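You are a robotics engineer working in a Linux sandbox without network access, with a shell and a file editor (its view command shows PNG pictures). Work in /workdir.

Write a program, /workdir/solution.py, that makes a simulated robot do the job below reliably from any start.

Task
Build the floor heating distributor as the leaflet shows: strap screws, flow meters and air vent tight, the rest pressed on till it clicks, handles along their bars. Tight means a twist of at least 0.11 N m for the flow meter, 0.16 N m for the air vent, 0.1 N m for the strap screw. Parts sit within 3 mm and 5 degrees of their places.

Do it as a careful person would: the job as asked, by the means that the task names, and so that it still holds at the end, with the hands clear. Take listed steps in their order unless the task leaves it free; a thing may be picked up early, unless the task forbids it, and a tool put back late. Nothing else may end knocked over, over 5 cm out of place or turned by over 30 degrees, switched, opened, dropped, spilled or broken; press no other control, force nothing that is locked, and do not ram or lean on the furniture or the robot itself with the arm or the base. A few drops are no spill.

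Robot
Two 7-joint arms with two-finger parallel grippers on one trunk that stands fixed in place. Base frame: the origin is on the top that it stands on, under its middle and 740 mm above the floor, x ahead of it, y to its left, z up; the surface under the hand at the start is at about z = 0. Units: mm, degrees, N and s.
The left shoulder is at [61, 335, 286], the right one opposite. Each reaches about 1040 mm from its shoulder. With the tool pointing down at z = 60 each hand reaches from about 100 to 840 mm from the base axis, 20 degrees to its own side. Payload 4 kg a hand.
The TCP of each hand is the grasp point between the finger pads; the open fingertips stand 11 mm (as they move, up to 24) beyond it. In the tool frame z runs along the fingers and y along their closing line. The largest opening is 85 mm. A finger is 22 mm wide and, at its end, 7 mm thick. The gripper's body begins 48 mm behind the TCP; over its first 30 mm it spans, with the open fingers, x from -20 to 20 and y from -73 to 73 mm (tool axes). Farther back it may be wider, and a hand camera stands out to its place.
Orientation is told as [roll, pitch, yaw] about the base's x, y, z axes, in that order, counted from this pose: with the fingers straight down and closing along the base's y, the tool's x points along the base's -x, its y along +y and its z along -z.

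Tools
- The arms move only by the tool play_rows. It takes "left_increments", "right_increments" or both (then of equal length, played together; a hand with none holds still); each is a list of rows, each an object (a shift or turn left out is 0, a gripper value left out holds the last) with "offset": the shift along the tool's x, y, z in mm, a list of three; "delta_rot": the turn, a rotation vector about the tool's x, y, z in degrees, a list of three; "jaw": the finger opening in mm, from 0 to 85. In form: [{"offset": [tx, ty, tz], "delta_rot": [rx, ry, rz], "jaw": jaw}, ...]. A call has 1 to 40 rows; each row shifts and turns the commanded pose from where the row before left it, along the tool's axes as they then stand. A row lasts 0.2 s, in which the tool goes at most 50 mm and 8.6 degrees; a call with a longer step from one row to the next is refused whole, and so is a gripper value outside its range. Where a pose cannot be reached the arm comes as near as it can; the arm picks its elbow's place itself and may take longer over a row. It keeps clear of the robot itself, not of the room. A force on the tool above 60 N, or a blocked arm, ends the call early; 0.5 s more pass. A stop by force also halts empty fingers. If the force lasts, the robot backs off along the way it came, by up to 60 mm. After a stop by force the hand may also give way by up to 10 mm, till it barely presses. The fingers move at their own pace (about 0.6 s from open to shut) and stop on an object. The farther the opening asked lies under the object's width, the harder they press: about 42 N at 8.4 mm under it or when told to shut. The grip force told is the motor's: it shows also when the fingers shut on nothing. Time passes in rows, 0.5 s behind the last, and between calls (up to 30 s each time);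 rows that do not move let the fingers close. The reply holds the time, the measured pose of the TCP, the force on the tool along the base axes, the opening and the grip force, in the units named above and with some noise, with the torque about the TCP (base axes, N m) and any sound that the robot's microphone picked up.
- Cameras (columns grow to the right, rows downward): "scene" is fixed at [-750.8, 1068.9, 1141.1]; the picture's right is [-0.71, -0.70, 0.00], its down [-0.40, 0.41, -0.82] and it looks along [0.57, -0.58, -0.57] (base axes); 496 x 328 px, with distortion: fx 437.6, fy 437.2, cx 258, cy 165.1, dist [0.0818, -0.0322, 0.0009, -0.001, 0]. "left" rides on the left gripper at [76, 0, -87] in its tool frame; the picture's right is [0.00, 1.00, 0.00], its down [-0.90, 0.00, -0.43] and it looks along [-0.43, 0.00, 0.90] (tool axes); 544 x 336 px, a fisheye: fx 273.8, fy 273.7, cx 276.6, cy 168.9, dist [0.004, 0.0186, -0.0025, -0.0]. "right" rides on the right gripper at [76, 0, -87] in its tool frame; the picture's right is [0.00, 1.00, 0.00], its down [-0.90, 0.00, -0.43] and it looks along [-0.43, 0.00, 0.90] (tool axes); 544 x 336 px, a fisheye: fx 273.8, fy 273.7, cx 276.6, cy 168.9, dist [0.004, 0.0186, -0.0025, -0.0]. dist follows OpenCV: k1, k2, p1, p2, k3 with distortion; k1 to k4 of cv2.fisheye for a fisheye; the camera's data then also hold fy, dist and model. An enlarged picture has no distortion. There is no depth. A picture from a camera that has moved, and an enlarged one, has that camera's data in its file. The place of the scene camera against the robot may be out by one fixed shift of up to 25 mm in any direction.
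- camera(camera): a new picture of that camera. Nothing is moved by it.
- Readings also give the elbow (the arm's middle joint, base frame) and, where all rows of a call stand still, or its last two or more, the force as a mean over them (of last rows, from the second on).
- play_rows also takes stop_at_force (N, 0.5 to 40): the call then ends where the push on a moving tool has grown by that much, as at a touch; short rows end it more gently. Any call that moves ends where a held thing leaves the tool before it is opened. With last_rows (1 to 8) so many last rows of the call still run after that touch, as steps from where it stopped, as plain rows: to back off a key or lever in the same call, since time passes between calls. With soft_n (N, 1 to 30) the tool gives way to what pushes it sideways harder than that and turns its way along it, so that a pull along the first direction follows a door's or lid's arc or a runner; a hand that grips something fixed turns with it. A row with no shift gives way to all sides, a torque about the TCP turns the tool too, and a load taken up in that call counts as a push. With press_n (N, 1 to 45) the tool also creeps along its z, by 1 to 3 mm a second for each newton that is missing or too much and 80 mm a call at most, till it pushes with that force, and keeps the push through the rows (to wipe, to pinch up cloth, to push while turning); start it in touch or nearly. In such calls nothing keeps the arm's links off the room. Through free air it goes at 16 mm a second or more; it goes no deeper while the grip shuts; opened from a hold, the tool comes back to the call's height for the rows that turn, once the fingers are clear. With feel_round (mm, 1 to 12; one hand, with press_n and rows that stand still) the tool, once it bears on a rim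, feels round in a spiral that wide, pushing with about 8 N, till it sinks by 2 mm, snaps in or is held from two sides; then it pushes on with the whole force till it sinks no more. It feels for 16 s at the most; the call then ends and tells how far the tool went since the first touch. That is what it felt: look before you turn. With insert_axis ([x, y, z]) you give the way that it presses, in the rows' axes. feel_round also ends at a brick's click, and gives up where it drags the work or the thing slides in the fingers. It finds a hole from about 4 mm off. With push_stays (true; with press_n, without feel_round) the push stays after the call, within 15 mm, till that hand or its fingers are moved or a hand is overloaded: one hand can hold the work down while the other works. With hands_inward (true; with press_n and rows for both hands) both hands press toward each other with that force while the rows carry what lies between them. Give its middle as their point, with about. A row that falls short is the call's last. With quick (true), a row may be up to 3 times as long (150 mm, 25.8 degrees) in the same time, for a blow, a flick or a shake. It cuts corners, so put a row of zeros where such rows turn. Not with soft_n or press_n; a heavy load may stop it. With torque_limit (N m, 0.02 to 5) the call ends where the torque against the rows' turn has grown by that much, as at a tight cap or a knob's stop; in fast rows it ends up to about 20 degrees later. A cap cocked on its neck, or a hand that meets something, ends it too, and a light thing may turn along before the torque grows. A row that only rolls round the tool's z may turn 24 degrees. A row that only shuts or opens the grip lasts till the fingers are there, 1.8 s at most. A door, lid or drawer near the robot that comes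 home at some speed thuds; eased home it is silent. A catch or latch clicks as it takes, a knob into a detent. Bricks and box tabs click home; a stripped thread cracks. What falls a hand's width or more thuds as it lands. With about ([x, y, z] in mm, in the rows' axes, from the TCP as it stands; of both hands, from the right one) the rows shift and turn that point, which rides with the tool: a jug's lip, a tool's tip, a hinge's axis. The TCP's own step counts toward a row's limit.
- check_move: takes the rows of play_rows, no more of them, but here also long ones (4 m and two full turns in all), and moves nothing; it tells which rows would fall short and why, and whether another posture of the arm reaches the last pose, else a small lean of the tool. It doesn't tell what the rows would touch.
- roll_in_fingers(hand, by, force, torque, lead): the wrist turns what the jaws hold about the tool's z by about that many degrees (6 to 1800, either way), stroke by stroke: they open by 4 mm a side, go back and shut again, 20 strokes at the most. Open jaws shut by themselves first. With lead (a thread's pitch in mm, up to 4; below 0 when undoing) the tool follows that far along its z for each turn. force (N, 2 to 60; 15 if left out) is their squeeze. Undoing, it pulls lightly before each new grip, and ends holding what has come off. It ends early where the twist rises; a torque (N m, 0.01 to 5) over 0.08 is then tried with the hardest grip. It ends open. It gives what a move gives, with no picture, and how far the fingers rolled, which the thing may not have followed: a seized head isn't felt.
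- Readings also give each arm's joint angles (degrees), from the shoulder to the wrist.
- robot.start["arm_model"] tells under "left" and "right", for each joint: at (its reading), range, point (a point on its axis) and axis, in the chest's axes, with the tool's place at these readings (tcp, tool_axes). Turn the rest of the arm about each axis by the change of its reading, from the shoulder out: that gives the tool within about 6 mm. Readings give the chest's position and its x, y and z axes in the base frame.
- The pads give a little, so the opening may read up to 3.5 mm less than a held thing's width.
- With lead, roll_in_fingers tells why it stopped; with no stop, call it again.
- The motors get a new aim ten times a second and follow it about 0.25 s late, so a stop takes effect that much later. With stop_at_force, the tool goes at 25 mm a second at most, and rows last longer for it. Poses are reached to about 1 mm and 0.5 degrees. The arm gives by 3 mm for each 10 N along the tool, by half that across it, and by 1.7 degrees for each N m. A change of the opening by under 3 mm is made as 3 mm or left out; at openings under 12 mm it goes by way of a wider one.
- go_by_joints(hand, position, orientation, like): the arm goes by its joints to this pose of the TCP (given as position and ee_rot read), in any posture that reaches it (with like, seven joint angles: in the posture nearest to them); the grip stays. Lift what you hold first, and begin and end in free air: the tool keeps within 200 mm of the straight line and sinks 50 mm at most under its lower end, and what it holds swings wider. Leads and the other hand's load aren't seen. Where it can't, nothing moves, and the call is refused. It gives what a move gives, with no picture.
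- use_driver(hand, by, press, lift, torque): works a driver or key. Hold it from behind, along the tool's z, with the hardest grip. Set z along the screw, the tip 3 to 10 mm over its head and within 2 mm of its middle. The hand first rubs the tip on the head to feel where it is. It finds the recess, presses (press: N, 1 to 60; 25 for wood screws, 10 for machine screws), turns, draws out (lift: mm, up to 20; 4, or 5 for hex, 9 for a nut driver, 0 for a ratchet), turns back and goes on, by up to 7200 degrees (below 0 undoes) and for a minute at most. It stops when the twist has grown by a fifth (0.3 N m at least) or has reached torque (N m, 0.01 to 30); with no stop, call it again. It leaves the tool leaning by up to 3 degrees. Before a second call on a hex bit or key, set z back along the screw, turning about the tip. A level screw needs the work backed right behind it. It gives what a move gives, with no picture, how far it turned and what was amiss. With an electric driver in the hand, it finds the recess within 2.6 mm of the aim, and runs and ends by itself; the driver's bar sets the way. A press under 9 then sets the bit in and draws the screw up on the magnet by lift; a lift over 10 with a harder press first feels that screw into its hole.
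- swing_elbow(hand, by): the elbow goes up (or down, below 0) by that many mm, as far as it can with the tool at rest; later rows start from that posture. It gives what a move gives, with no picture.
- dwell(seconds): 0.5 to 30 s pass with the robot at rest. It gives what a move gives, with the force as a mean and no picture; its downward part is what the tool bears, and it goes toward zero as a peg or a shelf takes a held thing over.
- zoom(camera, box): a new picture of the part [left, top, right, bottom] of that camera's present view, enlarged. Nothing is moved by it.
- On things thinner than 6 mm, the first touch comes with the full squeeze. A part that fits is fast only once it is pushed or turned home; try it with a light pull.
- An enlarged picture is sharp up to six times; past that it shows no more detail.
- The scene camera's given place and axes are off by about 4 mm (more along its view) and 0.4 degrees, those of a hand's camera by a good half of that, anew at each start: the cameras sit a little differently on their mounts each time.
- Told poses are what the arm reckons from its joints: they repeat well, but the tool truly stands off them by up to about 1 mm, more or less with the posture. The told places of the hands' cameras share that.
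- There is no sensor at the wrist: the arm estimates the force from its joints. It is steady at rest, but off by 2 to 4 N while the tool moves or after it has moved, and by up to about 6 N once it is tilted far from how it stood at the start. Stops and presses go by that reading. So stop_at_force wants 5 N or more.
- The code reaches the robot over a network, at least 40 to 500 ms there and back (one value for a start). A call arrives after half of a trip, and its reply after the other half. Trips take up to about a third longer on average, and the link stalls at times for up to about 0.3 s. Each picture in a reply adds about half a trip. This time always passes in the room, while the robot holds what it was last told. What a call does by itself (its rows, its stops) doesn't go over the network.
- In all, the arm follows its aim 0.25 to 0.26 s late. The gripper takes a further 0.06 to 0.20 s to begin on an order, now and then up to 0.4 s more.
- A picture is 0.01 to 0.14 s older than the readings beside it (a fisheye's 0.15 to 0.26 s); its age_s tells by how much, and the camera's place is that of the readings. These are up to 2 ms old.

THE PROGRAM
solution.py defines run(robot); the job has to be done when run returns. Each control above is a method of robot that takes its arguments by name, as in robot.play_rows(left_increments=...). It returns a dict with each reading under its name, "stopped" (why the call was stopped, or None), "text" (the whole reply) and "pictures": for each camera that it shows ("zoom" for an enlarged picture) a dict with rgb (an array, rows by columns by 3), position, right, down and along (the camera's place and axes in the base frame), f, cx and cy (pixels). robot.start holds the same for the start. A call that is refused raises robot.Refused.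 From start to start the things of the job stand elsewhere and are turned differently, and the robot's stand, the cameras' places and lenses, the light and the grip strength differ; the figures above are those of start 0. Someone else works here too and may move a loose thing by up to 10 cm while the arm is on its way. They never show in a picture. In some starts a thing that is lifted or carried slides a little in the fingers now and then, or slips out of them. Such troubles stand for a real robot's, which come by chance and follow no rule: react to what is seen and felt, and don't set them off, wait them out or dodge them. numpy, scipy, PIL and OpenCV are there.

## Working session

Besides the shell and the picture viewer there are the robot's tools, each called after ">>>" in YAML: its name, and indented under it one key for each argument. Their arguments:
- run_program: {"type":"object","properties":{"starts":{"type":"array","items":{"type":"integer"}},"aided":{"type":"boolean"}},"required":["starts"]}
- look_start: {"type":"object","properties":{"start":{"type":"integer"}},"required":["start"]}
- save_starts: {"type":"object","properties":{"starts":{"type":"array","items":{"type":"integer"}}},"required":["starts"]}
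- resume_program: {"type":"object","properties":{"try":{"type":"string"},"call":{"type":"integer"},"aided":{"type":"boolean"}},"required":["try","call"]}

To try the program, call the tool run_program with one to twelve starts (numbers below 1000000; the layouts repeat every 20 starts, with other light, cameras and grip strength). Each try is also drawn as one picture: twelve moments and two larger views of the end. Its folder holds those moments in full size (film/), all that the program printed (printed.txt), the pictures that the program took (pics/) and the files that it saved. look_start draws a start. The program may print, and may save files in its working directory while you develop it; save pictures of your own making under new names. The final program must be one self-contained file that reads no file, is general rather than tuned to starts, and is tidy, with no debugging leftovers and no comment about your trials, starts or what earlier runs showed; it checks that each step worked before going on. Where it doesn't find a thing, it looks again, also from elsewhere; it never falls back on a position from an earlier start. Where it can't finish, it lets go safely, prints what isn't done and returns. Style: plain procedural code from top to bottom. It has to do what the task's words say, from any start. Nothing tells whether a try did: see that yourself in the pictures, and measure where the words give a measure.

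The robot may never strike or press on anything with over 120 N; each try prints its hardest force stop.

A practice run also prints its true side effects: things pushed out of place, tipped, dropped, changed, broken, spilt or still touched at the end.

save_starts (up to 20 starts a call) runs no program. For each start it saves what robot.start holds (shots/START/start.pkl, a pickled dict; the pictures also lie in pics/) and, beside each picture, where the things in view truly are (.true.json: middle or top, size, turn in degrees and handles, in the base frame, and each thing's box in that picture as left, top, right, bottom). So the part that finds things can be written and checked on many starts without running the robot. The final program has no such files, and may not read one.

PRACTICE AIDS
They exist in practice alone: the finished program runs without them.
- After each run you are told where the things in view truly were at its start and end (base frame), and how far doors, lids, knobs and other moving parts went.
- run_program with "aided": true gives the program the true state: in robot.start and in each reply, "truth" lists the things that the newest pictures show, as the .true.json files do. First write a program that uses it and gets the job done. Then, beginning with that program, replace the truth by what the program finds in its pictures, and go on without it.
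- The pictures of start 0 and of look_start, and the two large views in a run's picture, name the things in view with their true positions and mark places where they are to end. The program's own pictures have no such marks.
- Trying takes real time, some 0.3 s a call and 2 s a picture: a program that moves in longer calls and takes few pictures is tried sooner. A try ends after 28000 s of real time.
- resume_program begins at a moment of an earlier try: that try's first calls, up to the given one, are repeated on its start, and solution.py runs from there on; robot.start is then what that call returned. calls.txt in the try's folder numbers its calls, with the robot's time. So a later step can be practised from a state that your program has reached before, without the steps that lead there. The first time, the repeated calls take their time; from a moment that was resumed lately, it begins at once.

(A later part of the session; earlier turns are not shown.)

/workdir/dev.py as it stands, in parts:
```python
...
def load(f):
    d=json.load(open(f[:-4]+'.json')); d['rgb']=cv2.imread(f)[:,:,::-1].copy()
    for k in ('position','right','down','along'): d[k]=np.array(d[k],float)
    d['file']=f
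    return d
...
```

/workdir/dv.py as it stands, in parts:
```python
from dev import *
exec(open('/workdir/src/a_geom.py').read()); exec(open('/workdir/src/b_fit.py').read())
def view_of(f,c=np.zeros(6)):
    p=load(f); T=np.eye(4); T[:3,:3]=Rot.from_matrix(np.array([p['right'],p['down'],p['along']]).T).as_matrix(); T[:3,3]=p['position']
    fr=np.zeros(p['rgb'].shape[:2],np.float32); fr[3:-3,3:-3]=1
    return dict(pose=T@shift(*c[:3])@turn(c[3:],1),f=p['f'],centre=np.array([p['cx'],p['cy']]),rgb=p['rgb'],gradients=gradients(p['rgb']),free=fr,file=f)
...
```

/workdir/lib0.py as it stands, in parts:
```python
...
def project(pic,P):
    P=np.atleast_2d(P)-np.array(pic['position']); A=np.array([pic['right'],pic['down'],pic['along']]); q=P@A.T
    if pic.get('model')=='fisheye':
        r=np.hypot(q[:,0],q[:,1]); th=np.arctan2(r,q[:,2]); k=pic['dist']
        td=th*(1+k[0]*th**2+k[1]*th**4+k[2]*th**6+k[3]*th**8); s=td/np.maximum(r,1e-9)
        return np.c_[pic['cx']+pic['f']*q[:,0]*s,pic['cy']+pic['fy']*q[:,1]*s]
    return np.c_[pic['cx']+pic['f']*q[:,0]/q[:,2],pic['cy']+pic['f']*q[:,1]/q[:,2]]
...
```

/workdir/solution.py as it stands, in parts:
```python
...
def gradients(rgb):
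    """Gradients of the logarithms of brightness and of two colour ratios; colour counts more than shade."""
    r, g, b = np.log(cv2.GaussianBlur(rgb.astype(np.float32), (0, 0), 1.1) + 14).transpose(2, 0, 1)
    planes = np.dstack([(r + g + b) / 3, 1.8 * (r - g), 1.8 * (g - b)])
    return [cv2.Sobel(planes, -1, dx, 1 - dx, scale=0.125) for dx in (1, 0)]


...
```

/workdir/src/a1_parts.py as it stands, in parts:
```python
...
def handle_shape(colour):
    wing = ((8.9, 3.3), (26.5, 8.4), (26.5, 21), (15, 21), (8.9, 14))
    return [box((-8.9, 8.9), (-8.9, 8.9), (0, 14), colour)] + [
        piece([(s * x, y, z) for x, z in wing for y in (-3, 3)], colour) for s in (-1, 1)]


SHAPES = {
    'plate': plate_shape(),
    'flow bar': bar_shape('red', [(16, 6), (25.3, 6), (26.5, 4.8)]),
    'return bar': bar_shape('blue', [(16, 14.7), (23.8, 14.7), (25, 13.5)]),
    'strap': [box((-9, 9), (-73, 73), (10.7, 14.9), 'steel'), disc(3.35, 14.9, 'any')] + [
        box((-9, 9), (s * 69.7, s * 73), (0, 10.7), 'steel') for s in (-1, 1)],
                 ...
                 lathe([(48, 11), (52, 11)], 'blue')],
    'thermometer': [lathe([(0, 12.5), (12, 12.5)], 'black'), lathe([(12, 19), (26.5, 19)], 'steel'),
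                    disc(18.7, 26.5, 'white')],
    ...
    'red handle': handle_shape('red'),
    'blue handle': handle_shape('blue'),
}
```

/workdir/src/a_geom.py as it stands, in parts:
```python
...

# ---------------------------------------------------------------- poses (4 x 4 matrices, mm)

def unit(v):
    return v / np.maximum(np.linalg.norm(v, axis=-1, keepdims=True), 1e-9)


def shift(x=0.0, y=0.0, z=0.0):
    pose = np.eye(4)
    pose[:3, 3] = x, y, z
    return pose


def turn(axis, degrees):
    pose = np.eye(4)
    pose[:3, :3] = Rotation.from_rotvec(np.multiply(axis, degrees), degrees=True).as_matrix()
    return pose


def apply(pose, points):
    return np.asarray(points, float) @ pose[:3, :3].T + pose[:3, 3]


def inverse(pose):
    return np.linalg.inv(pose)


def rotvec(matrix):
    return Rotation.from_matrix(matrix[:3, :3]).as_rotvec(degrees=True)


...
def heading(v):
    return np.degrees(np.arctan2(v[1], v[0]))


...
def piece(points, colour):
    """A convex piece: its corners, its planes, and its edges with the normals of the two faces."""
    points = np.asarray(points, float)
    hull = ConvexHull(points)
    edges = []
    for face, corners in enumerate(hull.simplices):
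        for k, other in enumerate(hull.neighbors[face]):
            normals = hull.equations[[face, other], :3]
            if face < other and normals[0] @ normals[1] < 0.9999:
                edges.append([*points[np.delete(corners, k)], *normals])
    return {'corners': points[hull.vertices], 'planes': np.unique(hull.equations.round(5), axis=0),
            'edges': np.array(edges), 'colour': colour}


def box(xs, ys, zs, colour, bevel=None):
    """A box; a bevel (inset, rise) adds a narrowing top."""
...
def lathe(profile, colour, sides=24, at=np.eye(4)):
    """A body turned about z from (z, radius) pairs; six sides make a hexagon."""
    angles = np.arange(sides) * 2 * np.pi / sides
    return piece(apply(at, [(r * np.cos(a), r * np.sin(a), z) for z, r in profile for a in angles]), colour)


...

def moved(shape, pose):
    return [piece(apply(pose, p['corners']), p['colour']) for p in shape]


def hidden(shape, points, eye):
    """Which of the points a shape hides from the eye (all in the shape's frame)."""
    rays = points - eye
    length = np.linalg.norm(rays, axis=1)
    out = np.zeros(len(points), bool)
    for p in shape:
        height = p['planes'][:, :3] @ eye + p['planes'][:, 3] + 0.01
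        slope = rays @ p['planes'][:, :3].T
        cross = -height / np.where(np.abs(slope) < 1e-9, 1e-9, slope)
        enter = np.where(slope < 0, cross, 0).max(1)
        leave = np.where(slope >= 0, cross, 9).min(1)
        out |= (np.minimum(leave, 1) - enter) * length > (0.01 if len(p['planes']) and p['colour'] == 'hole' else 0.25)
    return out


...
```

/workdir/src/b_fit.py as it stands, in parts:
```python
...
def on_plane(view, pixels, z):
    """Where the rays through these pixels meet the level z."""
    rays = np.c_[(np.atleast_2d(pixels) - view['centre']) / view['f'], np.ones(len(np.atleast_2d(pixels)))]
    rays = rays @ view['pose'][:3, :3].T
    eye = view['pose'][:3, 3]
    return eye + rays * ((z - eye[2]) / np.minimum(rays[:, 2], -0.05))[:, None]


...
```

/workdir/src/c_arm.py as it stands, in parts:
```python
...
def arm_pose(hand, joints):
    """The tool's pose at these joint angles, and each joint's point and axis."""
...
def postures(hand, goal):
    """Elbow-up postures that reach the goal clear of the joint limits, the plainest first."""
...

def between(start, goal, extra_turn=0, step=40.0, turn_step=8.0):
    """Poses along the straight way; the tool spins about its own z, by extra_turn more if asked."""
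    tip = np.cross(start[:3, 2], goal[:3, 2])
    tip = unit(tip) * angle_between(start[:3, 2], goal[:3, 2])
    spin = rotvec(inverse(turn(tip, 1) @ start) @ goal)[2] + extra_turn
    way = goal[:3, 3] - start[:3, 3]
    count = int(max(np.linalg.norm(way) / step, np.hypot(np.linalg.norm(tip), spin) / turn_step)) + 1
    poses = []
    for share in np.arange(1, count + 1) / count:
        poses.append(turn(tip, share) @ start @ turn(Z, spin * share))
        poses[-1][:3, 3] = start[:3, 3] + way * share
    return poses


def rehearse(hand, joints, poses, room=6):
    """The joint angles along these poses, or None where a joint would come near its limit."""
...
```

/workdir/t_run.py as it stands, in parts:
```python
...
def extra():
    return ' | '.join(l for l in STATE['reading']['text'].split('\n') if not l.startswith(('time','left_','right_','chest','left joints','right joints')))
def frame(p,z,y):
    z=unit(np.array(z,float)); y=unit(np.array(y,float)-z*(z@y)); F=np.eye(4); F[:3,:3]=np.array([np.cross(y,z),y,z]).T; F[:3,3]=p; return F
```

View /workdir/tmp/m.png

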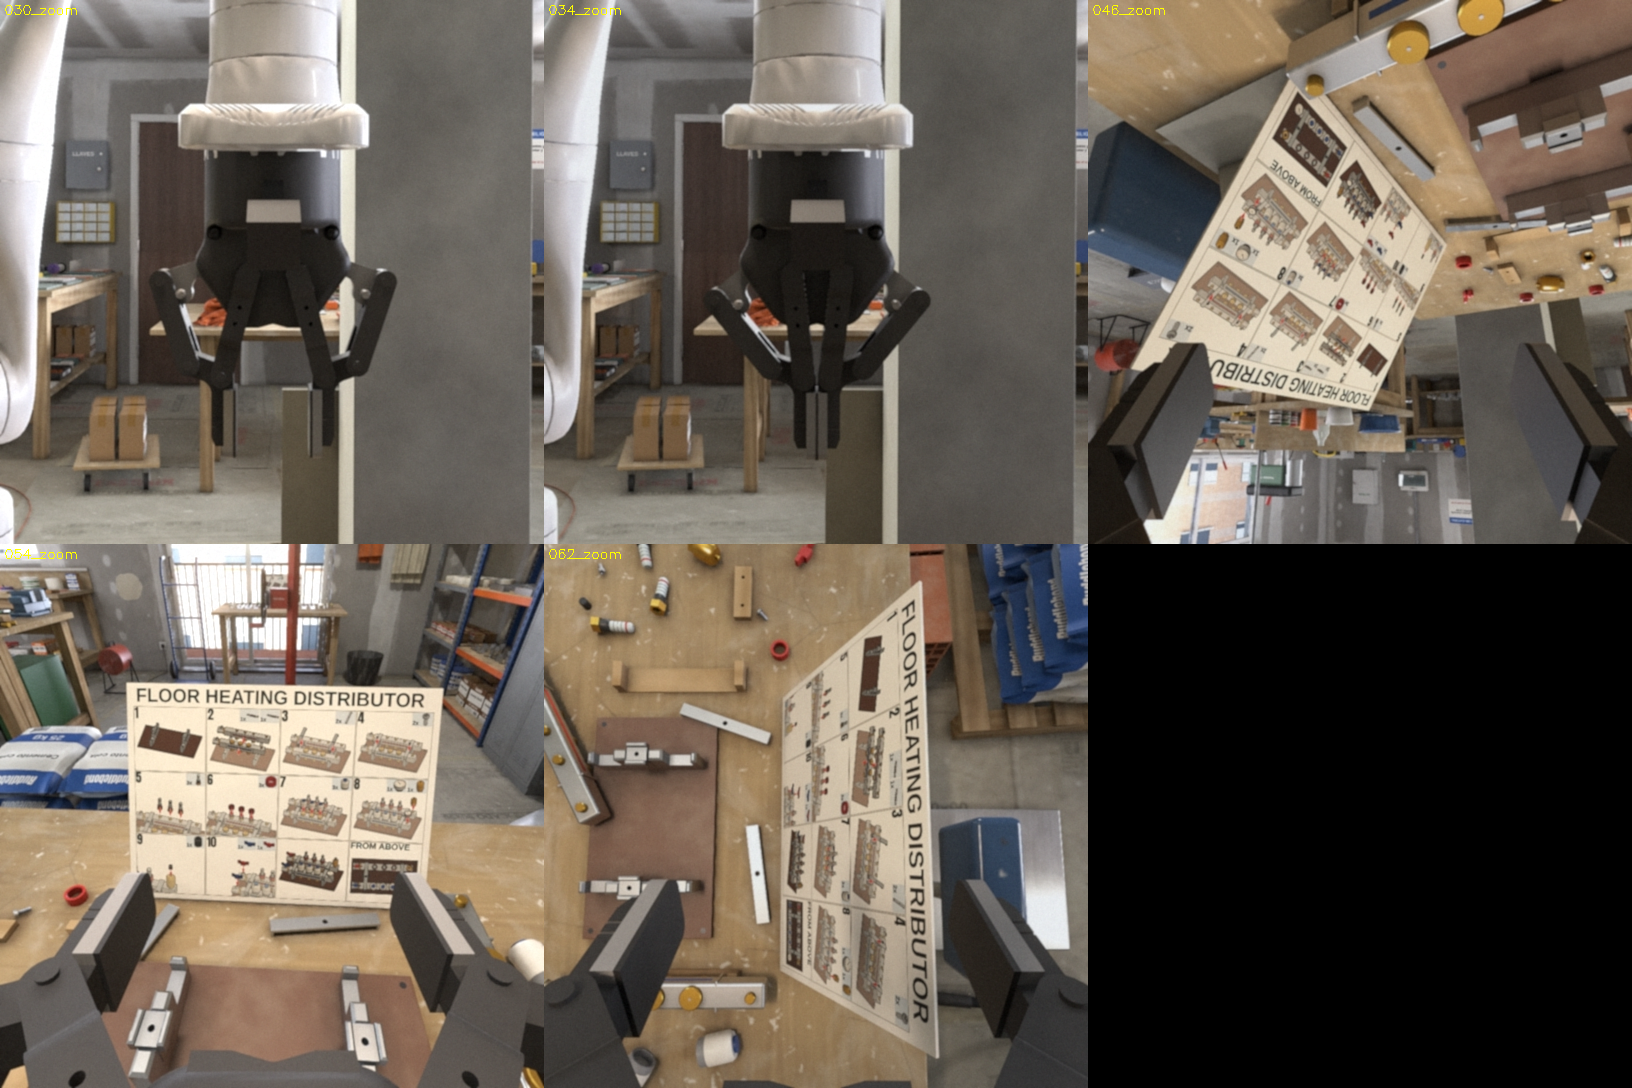

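```bash
cd /workdir; cat > tmp/m1.py <<'EOF'
import sys; sys.path.insert(0,'/workdir')
from dv import *
c=np.array([-0.35,-1.54,-1.06,-0.08,0,0.05])
a=view_of('runs/030_start0/pics/054_zoom.png',c); b=view_of('runs/030_start0/pics/062_zoom.png',c); d=view_of('runs/030_start0/pics/046_zoom.png',c)
def tri(obs):
    A=np.zeros((3,3));B=np.zeros(3)
    for v,u in obs:
        r=unit(v['pose'][:3,:3]@np.r_[(np.array(u)-v['centre'])/v['f'],1]); M=np.eye(3)-np.outer(r,r); A+=M;B+=M@v['pose'][:3,3]
    P=np.linalg.solve(A,B); return P.round(1),[(project(v,P)-u).round(1) for v,u in obs]
print(tri([(a,(127,139)),(b,(920-544,582-544)),(d,(1369-1088,411))]))
print(tri([(a,(444,144)),(b,(939-544,1057-544)),(d,(1132-1088,368))]))
print(on_plane(b,[(782-544,698-544),(781-544,968-544)],0))
print('cradle',on_plane(b,[(620-544,690-544),(740-544,668-544)],6))
print('block',on_plane(b,[(734-544,566-544),(752-544,617-544)],14))
# gripper in tool frame
g=view_of('runs/030_start0/pics/021_zoom.png',c)
def on_y(v,u,y):
    r=v['pose'][:3,:3]@np.r_[(np.array(u)-v['centre'])/v['f'],1]; e=v['pose'][:3,3]; P=e+r*(y-e[1])/r[1]; return (P[0]-330.2).round(1),(330.3-P[2]).round(1)
for n,u,y in [('cube',(452,224),47),('cube',(433,263),47),('cube',(392,243),47),('cube',(412,204),47),('white',(417,115),15),('white',(417,157),15),('white',(360,163),15),('block',(174,196),40),('block',(174,262),40),('body',(205,160),60),('body',(342,160),60),('body',(213,228),60),('knuckle',(240,262),20),('knuckle',(310,262),20),('link',(246,350),-10),('link',(302,350),-10),('pad',(251,450),10),('pad',(296,450),10)]: print(n,on_y(g,u,y))
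g=view_of('runs/030_start0/pics/027_zoom.png',c)
for n,u,y in [('white',(722-544,148),60-75),('white',(912-544,148),60-75),('cube',(790-544,200),60-85),('cube',(844-544,200),60-85)]: print(n,on_y(g,u,y))
for f,pts in [('027',[(735,436),(742,436),(728,436),(714,424),(714,368),(680,350),(690,248),(742,262),(790,326),(742,365)]),('030',[(235,1001),(212,990),(212,932),(187,912),(150,820),(196,805),(250,868),(235,930)]),('034',[(818,1002),(795,992),(795,935),(772,920),(706,848),(742,805),(795,868)])]:
    g=view_of(f'runs/030_start0/pics/{f}_zoom.png',c); print(f,[on_y(g,(u[0]%544,u[1]%544),50) for u in pts])
EOF
python tmp/m1.py | sed 's/np.float64//g'; python - <<'EOF'
import sys; sys.path.insert(0,'/workdir')
import cv2,numpy as np,json
ims=[]
for s in (0,1,2,3,5,9):
    f=f'/workdir/shots/{s}/pics/000_scene.png'; im=cv2.resize(cv2.imread(f),None,fx=1.1,fy=1.1); d=json.load(open(f[:-4]+'.json'))
    A=np.array([d['right'],d['down'],d['along']])
    for x in (0,-100):
      for z in range(0,1100,100):
        q=A@(np.array([x,0,z])-d['position']); u=(np.array([d['cx'],d['cy']])+d['f']*q[:2]/q[2])*1.1
        cv2.circle(im,tuple(u.astype(int)),2,(0,255,0) if x==0 else (0,0,255),-1)
    ims.append(im); print(d['position'])
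cv2.imwrite('/workdir/tmp/m.png',np.vstack([np.hstack(ims[:3]),np.hstack(ims[3:])]))
EOF
```

```text
(array([665.7, 162. , 265.9]), [array([-0.2, -0.7]), array([-1.7, -0.8]), array([-1. , -0.6])])
(array([ 666.6, -256.2,  265.2]), [array([-1.5,  0.1]), array([-2. ,  0.2]), array([-2.4,  0.7])])
[[ 515.35873611  164.78522849    0.        ]
 [ 516.64835059 -255.41512446    0.        ]]
cradle [[255.83580643 176.4612919    6.        ]
 [447.68317276 213.023159     6.        ]]
block [[436.00651902 386.07509162  14.        ]
 [467.07526094 295.9114438   14.        ]]
cube ((95.1), (-104.2))
cube ((85.0), (-83.3))
cube ((63.0), (-94.0))
cube ((73.7), (-114.9))
white ((70.9), (-158.3))
white ((71.0), (-137.4))
white ((42.6), (-134.3))
block ((-53.0), (-118.5))
block ((-52.9), (-83.7))
body ((-38.3), (-139.2))
body ((37.1), (-139.4))
body ((-33.8), (-101.7))
knuckle ((-17.3), (-84.6))
knuckle ((18.0), (-84.7))
link ((-13.3), (-44.3))
link ((13.1), (-44.3))
pad ((-11.3), (7.9))
pad ((11.0), (7.8))
white ((-45.0), (-138.8))
white ((43.3), (-139.0))
cube ((-13.0), (-114.4))
cube ((11.5), (-114.4))
027 [((-44.7), (10.6)), ((-40.9), (10.6)), ((-48.5), (10.6)), ((-56.0), (4.2)), ((-56.1), (-26.1)), ((-74.5), (-35.7)), ((-69.2), (-90.8)), ((-41.2), (-83.4)), ((-15.2), (-48.9)), ((-41.0), (-27.8))]
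030 [((-20.9), (21.9)), ((-33.3), (16.0)), ((-33.4), (-15.4)), ((-46.9), (-26.1)), ((-67.0), (-75.7)), ((-42.2), (-83.9)), ((-13.0), (-50.0)), ((-21.0), (-16.5))]
034 [((0.2), (22.3)), ((-12.3), (17.0)), ((-12.4), (-13.8)), ((-24.8), (-21.9)), ((-60.5), (-60.6)), ((-41.2), (-83.9)), ((-12.5), (-50.0))]
[-750.8, 1068.9, 1141.1]
[-132.1, 338.8, 1498.4]
[-327.3, -1198.9, 1225.6]
[-148.2, 1054.5, 1078.8]
[-603.8, 750.4, 1428.8]
[-45.7, 73.2, 1123.5]
```

View /workdir/tmp/m.png

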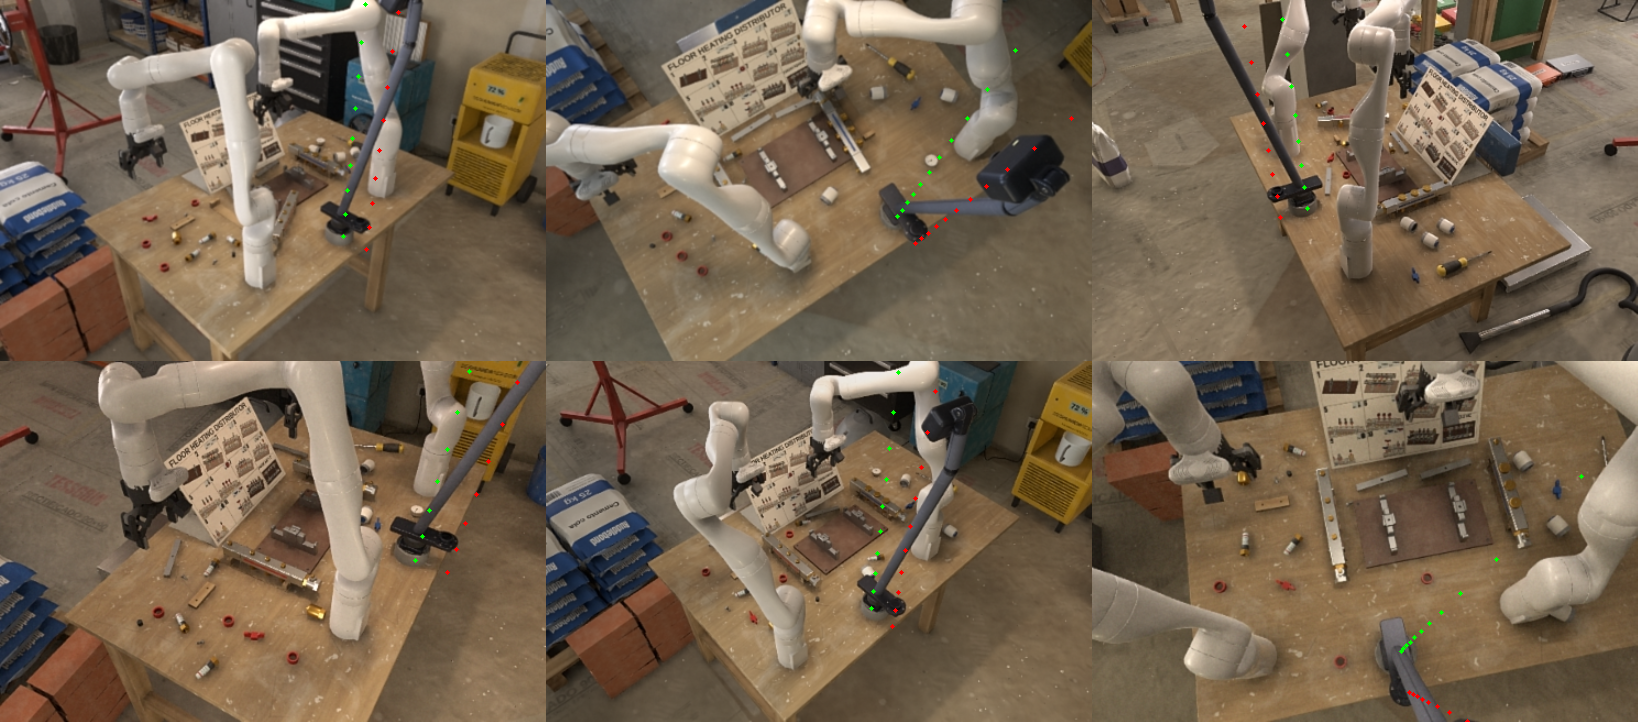

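```bash
cd /workdir; mkdir -p old; cp -r src old/src_v0; cp t_run.py t_run2.py old/
cat > src/a0_head.py <<'EOF'
"""Builds the floor heating distributor of the leaflet with two arms.

The parts are found by laying their known shapes on the hand cameras' pictures. Each is picked up, handed over to
the other hand where it has to be turned upright, set on its seat, and pressed or screwed home.
"""
import functools
import itertools

import cv2
import numpy as np
from scipy.spatial import ConvexHull
from scipy.spatial.transform import Rotation

X, Y, Z = np.eye(3)
HANDS = ('left', 'right')
SIDE = {'left': 1, 'right': -1}
OTHER = {'left': 'right', 'right': 'left'}
UPPER_ARM, FOREARM, WRIST = 421.0, 314.5, 309.5
STATE = {}


class Trouble(Exception):
    """A step did not work out."""
EOF
python - <<'EOF'
s=open('/workdir/src/a_geom.py').read()
s=s[s.index("\n\n# ---------------------------------------------------------------- poses"):]
s=s.replace('''def apply(pose, points):''','''def frame(origin, z, y):
    """The pose with this z axis and with its y axis as near to the given one as can be."""
    pose = shift(*origin)
    pose[:3, 2] = unit(np.array(z, float))
    pose[:3, 0] = unit(np.cross(y, z))
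    pose[:3, 1] = np.cross(pose[:3, 2], pose[:3, 0])
    return pose


def apply(pose, points):''')
s=s.replace('''    return {'corners': points[hull.vertices], 'planes': np.unique(hull.equations.round(5), axis=0),
            'edges': np.array(edges), 'colour': colour}''','''    return {'corners': points[hull.vertices], 'planes': np.unique(hull.equations.round(5), axis=0),
            'faces': points[hull.simplices], 'edges': np.array(edges), 'colour': colour}''')
s=s.replace('''def moved(shape, pose):
    return [piece(apply(pose, p['corners']), p['colour']) for p in shape]
''','''def corners_of(shape):
    return np.concatenate([p['corners'] for p in shape])


def skin(shape, spacing):
    """Points all over a shape's surface."""
    points = []
    for a, b, c in np.concatenate([p['faces'] for p in shape]):
        u, v = (np.linspace(0, 1, int(np.linalg.norm(side) / spacing * 1.5) + 2) for side in (b - a, c - a))
        u, v = (g.reshape(-1, 1) for g in np.meshgrid(u, v))
        points.append(a + u * (b - a) + (1 - u) * v * (c - a))
    points = np.concatenate(points)
    return np.r_[corners_of(shape), points[np.unique((points / spacing).round(), axis=0, return_index=True)[1]]]
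''')
s=s.replace("(0.01 if len(p['planes']) and p['colour'] == 'hole' else 0.25)","0.25")
open('/workdir/src/a_geom.py','w').write(s)
EOF
cat > src/a2_hand.py <<'EOF'


# ---------------------------------------------------------------- the gripper, in the tool's frame

DOWN = np.diag([-1.0, 1.0, -1.0, 1.0])
CAMERA = frame([76, 0, -87], [-0.4305, 0, 0.9026], [-0.9026, 0, -0.4305])
PALM = [box((-19.5, 19.5), (-42, 42), (-100, -48), 'black'), lathe([(-360, 47), (-150, 47), (-100, 39)], 'black', 12),
        box((-54, -34), (-20, 20), (-119, -83), 'black'), box((38, 96), (-13, 13), (-120, -83), 'black'),
        box((30, 72), (-45, 45), (-160, -134), 'white')]


def fingertip(opening):
    """How far the fingertips stand beyond the TCP."""
    return np.interp(opening, [20, 30, 40, 50, 60, 70, 85], [24.2, 23.6, 22.7, 21.0, 19.1, 16.5, 11.3])


@functools.cache
def finger_shape(opening):
    half, tip = opening / 2, fingertip(opening)
    links = [(14, half, tip - 37.5), (14, half + 13.5, tip - 37.5), (14, half + 26 + opening / 13, tip - 46),
             (19.5, 68, -58), (19.5, 69, -92), (19.5, 12, -92), (19.5, 12, -50)]
    return [part for s in (-1, 1) for part in (
        box((-11, 11), (s * half, s * (half + 7)), (tip - 37.5, tip), 'black'),
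        box((-8, 8), (s * (half + 7), s * (half + 13)), (tip - 37.5, tip - 6), 'black'),
        piece([(side * x, s * y, z) for side in (-1, 1) for x, y, z in links], 'black'))]


@functools.cache
def gripper_skin(opening):
    fingers = finger_shape(opening)
    return np.r_[skin(fingers[:2] + fingers[3:5], 3.5), skin(fingers[2::3] + PALM[:1], 8), skin(PALM[1:], 14)]
EOF
cat > src/d_move.py <<'EOF'


# ---------------------------------------------------------------- what stands in the way

MAP_CORNER, MAP_SIZE = np.array([-450, -1050]), np.array([1500, 2100])
ROBOT_FEET = [box((-110, 92), (-52, 52), (0, 140), 'black'), box((-450, 30), (-32, 32), (0, 900), 'black')] + [
    lathe([(0, 50), (340, 50)], 'white', 12, shift(60, y)) for y in (-330, 330)]


def height_map(things):
    """The height of the highest thing over each square millimetre of the table."""
    heights = np.zeros(MAP_SIZE, np.float32)
    pieces = [p['corners'] for p in ROBOT_FEET]
    pieces += [apply(t['pose'], p['corners']) for t in things for p in SHAPES[t['kind']]]
    for corners in sorted(pieces, key=lambda c: c[:, 2].max()):
        cells = (corners[:, :2] - MAP_CORNER)[:, ::-1].round().astype(np.int32)
        cv2.fillConvexPoly(heights, cv2.convexHull(cells), float(corners[:, 2].max()))
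    return heights


def widened(heights, margin):
    """The map with everything grown by a margin, sideways and upward."""
    return cv2.dilate(heights, np.ones((2 * margin + 1,) * 2, np.uint8)) + margin


def gap(heights, points):
    """How far the lowest of the points is above the map."""
    cells = np.clip((points[:, :2] - MAP_CORNER).round().astype(int), 0, MAP_SIZE - 1)
    return (points[:, 2] - heights[cells[:, 0], cells[:, 1]]).min()


def standing(but=None):
    """All known things that are in no hand."""
    return [t for t in STATE['things'] if t is not but and not any(t is held for held in STATE['held'].values())]


def load_skin(hand):
    """Points on a gripper and on what it holds, in the tool's frame."""
    held, points = STATE['held'][hand], gripper_skin(round(opening_of(hand)))
    return points if held is None else np.r_[points, apply(held['grasp'], SKINS[held['kind']])]


def skeleton(hand, joints):
    """Balls (x, y, z, radius) that fill an arm: ten in the upper arm, ten in the forearm, the rest in the hand."""
    pose, points, _ = arm_pose(hand, joints)
    hand_balls = np.r_[np.linspace([0, 0, -280, 50], [0, 0, -100, 50], 6),
                       [[0, 40, -65, 40], [0, -40, -65, 40], [0, 35, -10, 35], [0, -35, -10, 35], [65, 0, -125, 50]]]
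    links = np.r_[np.linspace(points[1], points[3], 10), np.linspace(points[3], points[5], 10)]
    return np.r_[np.c_[links, np.full(20, 55.0)], np.c_[apply(pose, hand_balls[:, :3]), hand_balls[:, 3]]]


def ball_gap(a, b):
    return (np.linalg.norm(a[:, None, :3] - b[:, :3], axis=2) - a[:, None, 3] - b[:, 3]).min()


def free_posture(hand, joints, heights, points):
    """Whether the arm is clear of the map, of its own upper arm and of the other arm."""
    balls = skeleton(hand, joints)
    return (gap(heights, apply(arm_pose(hand, joints)[0], points)) > 0 and ball_gap(balls[22:], balls[:8]) > 5
            and ball_gap(balls, skeleton(OTHER[hand], joints_of(OTHER[hand]))) > 25)


# ---------------------------------------------------------------- moving the arms

def call(control, **arguments):
    """Uses one of the robot's controls and keeps its readings."""
    try:
        reply = getattr(STATE['robot'], control)(**arguments)
    except STATE['robot'].Refused as refusal:
        raise Trouble(f'{control} was refused: {refusal}') from None
    STATE['reading'] = {**STATE['reading'], **reply}
    return reply


def tool_of(hand):
    pose = shift(*STATE['reading'][hand + '_position'])
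    pose[:3, :3] = Rotation.from_euler('xyz', STATE['reading'][hand + '_ee_rot'], degrees=True).as_matrix()
    return pose @ DOWN


def joints_of(hand):
    return np.array(STATE['reading'][hand + '_joint angles'], float)


def opening_of(hand):
    return float(np.clip(STATE['reading'][hand + '_grip_width'], 0, 85))


def miss(a, b):
    """How far apart two poses are, in mm or degrees, whichever is more."""
    return max(np.linalg.norm(a[:3, 3] - b[:3, 3]), np.linalg.norm(rotvec(inverse(a) @ b)))


def play(hand, poses, jaw=None, **options):
    """Runs rows through these poses; the reply is that of the last call."""
    for first in range(0, len(poses), 40):
        rows = []
        for pose in poses[first:first + 40]:
            step = inverse(STATE['aim'][hand]) @ pose
            rows.append({'offset': step[:3, 3].tolist(), 'delta_rot': rotvec(step).tolist()})
            rows[-1].update({} if jaw is None else {'jaw': float(np.clip(jaw, 0, 85))})
            STATE['aim'][hand] = pose
        reply = call('play_rows', **{hand + '_increments': rows}, **options)
        if reply['stopped']:
            STATE['aim'][hand] = tool_of(hand)
            break
    return reply


def rest(hand, rows=2, **options):
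    return play(hand, [STATE['aim'][hand]] * rows, **options)


def set_jaws(hand, opening):
    """Opens or shuts the fingers; returns the opening that they reach."""
    play(hand, [STATE['aim'][hand]], opening)
    return opening_of(hand)


def move(hand, goal, step=40.0, jaw=None, within=3.0):
    """Goes straight to a pose in free air, and corrects what the tool misses it by."""
    for _ in range(3):
        reply = play(hand, between(STATE['aim'][hand], goal, step) + [goal], jaw)
        if reply['stopped']:
            raise Trouble(f'the {hand} hand was stopped: {reply["stopped"]}')
        if miss(tool_of(hand), goal) < within:
            return
        STATE['aim'][hand] = tool_of(hand)
    if miss(tool_of(hand), goal) > max(within, 3):
        raise Trouble(f'the {hand} hand fell short')


def lifted(hand, joints, by):
    """The posture with the tool that much higher, or None."""
    pose = arm_pose(hand, joints)[0]
    track = rehearse(hand, joints, between(pose, shift(z=by) @ pose))
    return track and track[-1]


def route(hand, last, heights):
    """Postures between which the arm can go by its joints, clear of everything; None if there are none."""
    first, points = joints_of(hand), load_skin(hand)
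    ups = [[[]] + [[q] for by in (70, 180) if (q := lifted(hand, end, by)) is not None] for end in (first, last)]
    hubs = [[], [next(postures(hand, HUB[hand]))]]
    ways = [[first] + a + hub + b + [last] for hub in hubs for a in ups[0] for b in ups[1]]
    for way in sorted(ways, key=lambda w: np.abs(np.diff(w, axis=0)).max(1).sum() + 25 * len(w)):
        track = np.concatenate([np.linspace(a, b, int(np.abs(b - a).max() / 3) + 2)[1:] for a, b in zip(way, way[1:])])
        if all(free_posture(hand, joints, heights, points) for joints in track):
            return way[1:]
    return None


def travel(hand, goal, posture=None):
    """Takes the tool to a pose in free air, by the joints and round all that stands in the way."""
    heights = widened(height_map(standing()), 14)
    back_out(hand, heights)
    ends = postures(hand, goal) if posture is None else [posture]
    way = next(filter(None, (route(hand, last, heights) for last in itertools.islice(ends, 3))), None)
    if way is None:
        raise Trouble(f'the {hand} hand has no free way')
    for last in way:
        first = joints_of(hand)
        steps = np.linspace(first, last, int(np.abs(last - first).max() / 65) + 2)[1:]
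        for joints in steps:
            swing(hand, goal if last is way[-1] and np.allclose(joints, last) else arm_pose(hand, joints)[0], joints)
    if miss(tool_of(hand), goal) > 3:
        move(hand, goal)


def swing(hand, goal, joints):
    """One short leg of a journey."""
    orientation = Rotation.from_matrix((goal @ DOWN)[:3, :3]).as_euler('xyz', degrees=True)
    try:
        reply = call('go_by_joints', hand=hand, position=goal[:3, 3].tolist(), orientation=orientation.tolist(),
                     like=joints.tolist())
    except Trouble:
        move(hand, goal)
        return
    STATE['aim'][hand] = tool_of(hand) if reply['stopped'] else goal
    if reply['stopped']:
        raise Trouble(f'the {hand} arm was stopped: {reply["stopped"]}')


def back_out(hand, heights):
    """Raises the tool till it is clear of the map."""
    lack = -gap(heights, apply(tool_of(hand), load_skin(hand)))
    if -4 < lack < 150:
        move(hand, shift(z=lack + 10) @ STATE['aim'][hand])


HUB = {hand: shift(360, SIDE[hand] * 330, 360) @ turn(Z, 180) @ DOWN for hand in HANDS}
PARKED = {hand: shift(290, SIDE[hand] * 580, 330) @ turn(Z, 180 + SIDE[hand] * 47) @ DOWN for hand in HANDS}


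def park(hand):
    if miss(tool_of(hand), PARKED[hand]) > 10:
        travel(hand, PARKED[hand])


def wake(robot):
    """Reads the start, and brings both hands up and apart."""
    start = robot.start
    STATE.update(robot=robot, reading=start, chest=np.array(start['chest position']), model={}, aim={},
                 held=dict.fromkeys(HANDS), mount={hand: np.eye(4) for hand in HANDS},
                 things=[{'kind': 'unseen', 'pose': np.eye(4)}])
    for hand in HANDS:
        model = {name: np.array(value, float) for name, value in start['arm_model'][hand].items()}
        model.update(axis=unit(model['axis']), tool=frame(model['tcp'], *model['tool_axes'][:0:-1]))
        STATE['model'][hand], STATE['aim'][hand] = model, tool_of(hand)
    for hand in sorted(HANDS, key=lambda h: -SIDE[h] * tool_of(h)[1, 3]):
        x, y, z = tool_of(hand)[:3, 3]
        move(hand, shift(380 - x, SIDE[hand] * max(0, 250 - SIDE[hand] * y), max(0, 330 - z)) @ tool_of(hand), jaw=85)
    for hand in HANDS:
        park(hand)
EOF
cat > src/e_look.py <<'EOF'


# ---------------------------------------------------------------- taking pictures

FISHEYE_F, FISHEYE_CENTRE, FISHEYE_SIZE = 273.8, np.array([276.6, 168.9]), np.array([544, 336])


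def snap(hand, point, size):
    """An enlarged picture about that many mm wide round a point, with a mask of what the robot leaves free."""
    x, y, z = apply(inverse(tool_of(hand) @ CAMERA), point)
    centre = FISHEYE_CENTRE + FISHEYE_F * np.arctan2(np.hypot(x, y), z) * unit(np.array([x, y]))
    half = min(FISHEYE_F * np.arctan(size / 2 / np.linalg.norm([x, y, z])), 160)
    centre = np.clip(centre, half, FISHEYE_SIZE - half)
    picture = call('zoom', camera=hand, box=np.r_[centre - half, centre + half].tolist())['pictures']['zoom']
    told = frame(picture['position'], picture['along'], picture['down'])
    view = {'hand': hand, 'told': told, 'pose': told @ STATE['mount'][hand], 'f': picture['f'],
            'centre': np.array([picture['cx'], picture['cy']]), 'rgb': np.asarray(picture['rgb'])}
    view['gradients'] = gradients(view['rgb'])
    view['free'] = free_mask(view)
    return view


def free_mask(view):
    """1 where neither the arms nor the grippers hide the scene."""
    mask = np.zeros(view['rgb'].shape[:2], np.uint8)
    to_camera = inverse(view['pose'])
    for hand in HANDS:
        tool = tool_of(hand)
        pieces = [apply(tool, p['corners']) for p in finger_shape(round(opening_of(hand))) + PALM]
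        balls = skeleton(hand, joints_of(hand))[:20]
        pieces += [ball[:3] + ball[3] * unit(np.array(list(itertools.product((-1, 0, 1), repeat=3)))) for ball in balls]
        for corners in pieces + [p['corners'] for p in ROBOT_FEET[:1] + ROBOT_FEET[2:]]:
            if apply(to_camera, corners)[:, 2].min() > 5:
                cv2.fillConvexPoly(mask, cv2.convexHull(project(view, corners).round().astype(np.int32)), 1)
    mask[[0, -1]] = mask[:, [0, -1]] = 1
    return 1 - cv2.dilate(mask, np.ones((7, 7), np.uint8)).astype(np.float32)


def sight_lines(hand, joints, targets):
    """The share of the targets that this arm's camera sees past the arms and the leaflet."""
    eye = (arm_pose(hand, joints)[0] @ CAMERA)[:3, 3]
    columns = [np.linspace([60, y, 0, 50], [60, y, 290, 50], 7) for y in (-330, 330)]
    balls = np.concatenate([skeleton(hand, joints)[:20], skeleton(OTHER[hand], joints_of(OTHER[hand]))] + columns)
    rays = targets - eye
    share = np.clip((balls[:, :3] - eye) @ rays.T / (rays ** 2).sum(1), 0, 1)
    seen = (np.linalg.norm(eye + share[..., None] * rays - balls[:, None, :3], axis=2) > balls[:, 3:]).all(0)
    for leaflet in things_of('leaflet'):
        local = inverse(leaflet['pose'])
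        seen &= ~hidden(SHAPES['leaflet'], apply(local, targets), apply(local, eye))
    return seen.mean()


def things_of(*kinds):
    return [thing for thing in STATE['things'] if thing['kind'] in kinds]


def viewpoint(point, distance, yaw, tilt):
    """The tool's pose that has the point in the picture above the fingers, seen from a tilt off the vertical."""
    sight = shift(*point) @ turn(Z, yaw) @ turn(Y, tilt) @ turn(Z, -90) @ turn(X, 180) @ shift(z=-distance)
    return sight @ inverse(CAMERA @ turn(X, 10))


def look_at(hand, point, size, distance=500, tilts=(0, 20, -20), turns=(0, 45, -45, 90, -90, 135, -135)):
    """Goes to where the camera best sees the ground round a point, and takes a picture."""
    heights, points = widened(height_map(standing()), 16), load_skin(hand)
    targets = point + size / 2.6 * np.array(list(itertools.product((-1, 0, 1), (-1, 0, 1), [0])))
    outward, choices = heading(point - [60, SIDE[hand] * 330, 0]), []
    for tilt, aside in itertools.product(tilts, turns):
        goal = viewpoint(point, distance, outward + aside, tilt)
        joints = next((q for q in itertools.islice(postures(hand, goal), 2)
                       if free_posture(hand, q, heights, points)), None)
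        if joints is not None:
            choices.append((sight_lines(hand, joints, targets) - 0.002 * len(choices), goal, joints))
            if choices[-1][0] > 0.9:
                break
    for _, goal, joints in sorted(choices, key=lambda choice: -choice[0])[:3]:
        try:
            travel(hand, goal, joints)
        except Trouble:
            continue
        rest(hand, 1)
        return snap(hand, point, size)
    return None
EOF
python - <<'EOF'
s=open('/workdir/src/c_arm.py').read()
s=s.replace("def between(start, goal, extra_turn=0, step=40.0, turn_step=8.0):\n    \"\"\"Poses along the straight way; the tool spins about its own z, by extra_turn more if asked.\"\"\"","def between(start, goal, step=40.0, turn_step=8.0):\n    \"\"\"Poses along the straight way from one pose to another.\"\"\"").replace("[2] + extra_turn","[2]")
open('/workdir/src/c_arm.py','w').write(s)
s=open('/workdir/src/a1_parts.py').read()
s=s.replace("lathe([(12, 19), (26.5, 19)], 'steel')","lathe([(12, 20), (26.5, 20)], 'steel')")
s=s.replace("""    'blue handle': handle_shape('blue'),
}""","""    'blue handle': handle_shape('blue'),
    'leaflet': [piece([(0.566 * z + x, y, z) for z in (low, low + 22.2) for x in (0, 3) for y in (-210, 210)], 'paper')
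                for low in np.arange(12) * 22.2],
    'unseen': [box((-100, 800), (-800, 800), (0, 90), 'any'), box((490, 800), (-420, 420), (0, 280), 'any')],
}
SKINS = {kind: skin(shape, 4) for kind, shape in SHAPES.items() if kind not in ('plate', 'leaflet', 'unseen')}""")
open('/workdir/src/a1_parts.py','w').write(s)
EOF
cat > mk.sh <<'EOF'
#!/bin/sh
# usage: ./mk.sh extra.py...   (src files in order, then the extras)
cd /workdir; cat src/a0_head.py src/a_geom.py src/a1_parts.py src/a2_hand.py src/b*.py src/c*.py src/d*.py src/e*.py $(ls src/[f-z]*.py 2>/dev/null) "$@" > solution.py
EOF
cat > tmp/e31.py <<'EOF'

import pickle,time
def keep(name,views):
    pickle.dump([{**{k:v for k,v in w.items() if k not in('gradients','free')},'free':np.packbits(w['free']>0.5)} for w in views if w],open(name+'.pkl','wb'))
def run(robot):
    t=time.time()
    wake(robot); small=[];wide=[]
    for hand in HANDS:
        s=SIDE[hand]
        for j,y in enumerate((95,285,475,665)):
            for i,x in enumerate((60,250,440,630)[::1 if j%2==0 else -1]):
                P=np.array([x,s*y,10.])
                v=look_at(hand,P,270)
                if v is None: print('none',hand,P); continue
                small.append(v); print(hand,P,STATE['reading']['time'],v['pose'][:3,3].round(),round(v['free'].mean(),2),joints_of(hand).round())
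                if x in(250,440) and y<500: wide.append(snap(hand,P,600))
        park(hand)
    keep('small',small); keep('wide',wide); print('cpu',time.process_time(),'wall',time.time()-t)
EOF
./mk.sh tmp/e31.py; python -c "
import time; t=time.time()
exec(open('solution.py').read()); print(time.time()-t, len(gripper_skin(40)), {k:len(v) for k,v in SKINS.items()}); print(time.time()-t)
print(CAMERA.round(2)); print((viewpoint([0,0,0],500,0,0)).round(2)); print((viewpoint([0,0,0],500,0,20)).round(2))
"
```

```text
1.1580450534820557 1816 {'flow bar': 4335, 'return bar': 4493, 'strap': 502, 'screw': 195, 'flow meter': 544, 'lock ring': 362, 'actuator': 854, 'thermometer': 555, 'air vent': 609, 'cap': 123, 'red handle': 240, 'blue handle': 240}
1.187575340270996
[[  0.    -0.9   -0.43  76.  ]
 [  1.     0.     0.     0.  ]
 [  0.    -0.43   0.9  -87.  ]
 [  0.     0.     0.     1.  ]]
[[ 9.6000e-01  0.0000e+00  2.7000e-01 -4.9990e+01]
 [ 0.0000e+00 -1.0000e+00  0.0000e+00 -0.0000e+00]
 [ 2.7000e-01  0.0000e+00 -9.6000e-01  3.9585e+02]
 [ 0.0000e+00  0.0000e+00  0.0000e+00  1.0000e+00]]
[[ 1.0000e+00  0.0000e+00 -8.0000e-02  8.8420e+01]
 [ 0.0000e+00 -1.0000e+00  0.0000e+00 -0.0000e+00]
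 [-8.0000e-02 -0.0000e+00 -1.0000e+00  3.8908e+02]
 [ 0.0000e+00  0.0000e+00  0.0000e+00  1.0000e+00]]
```

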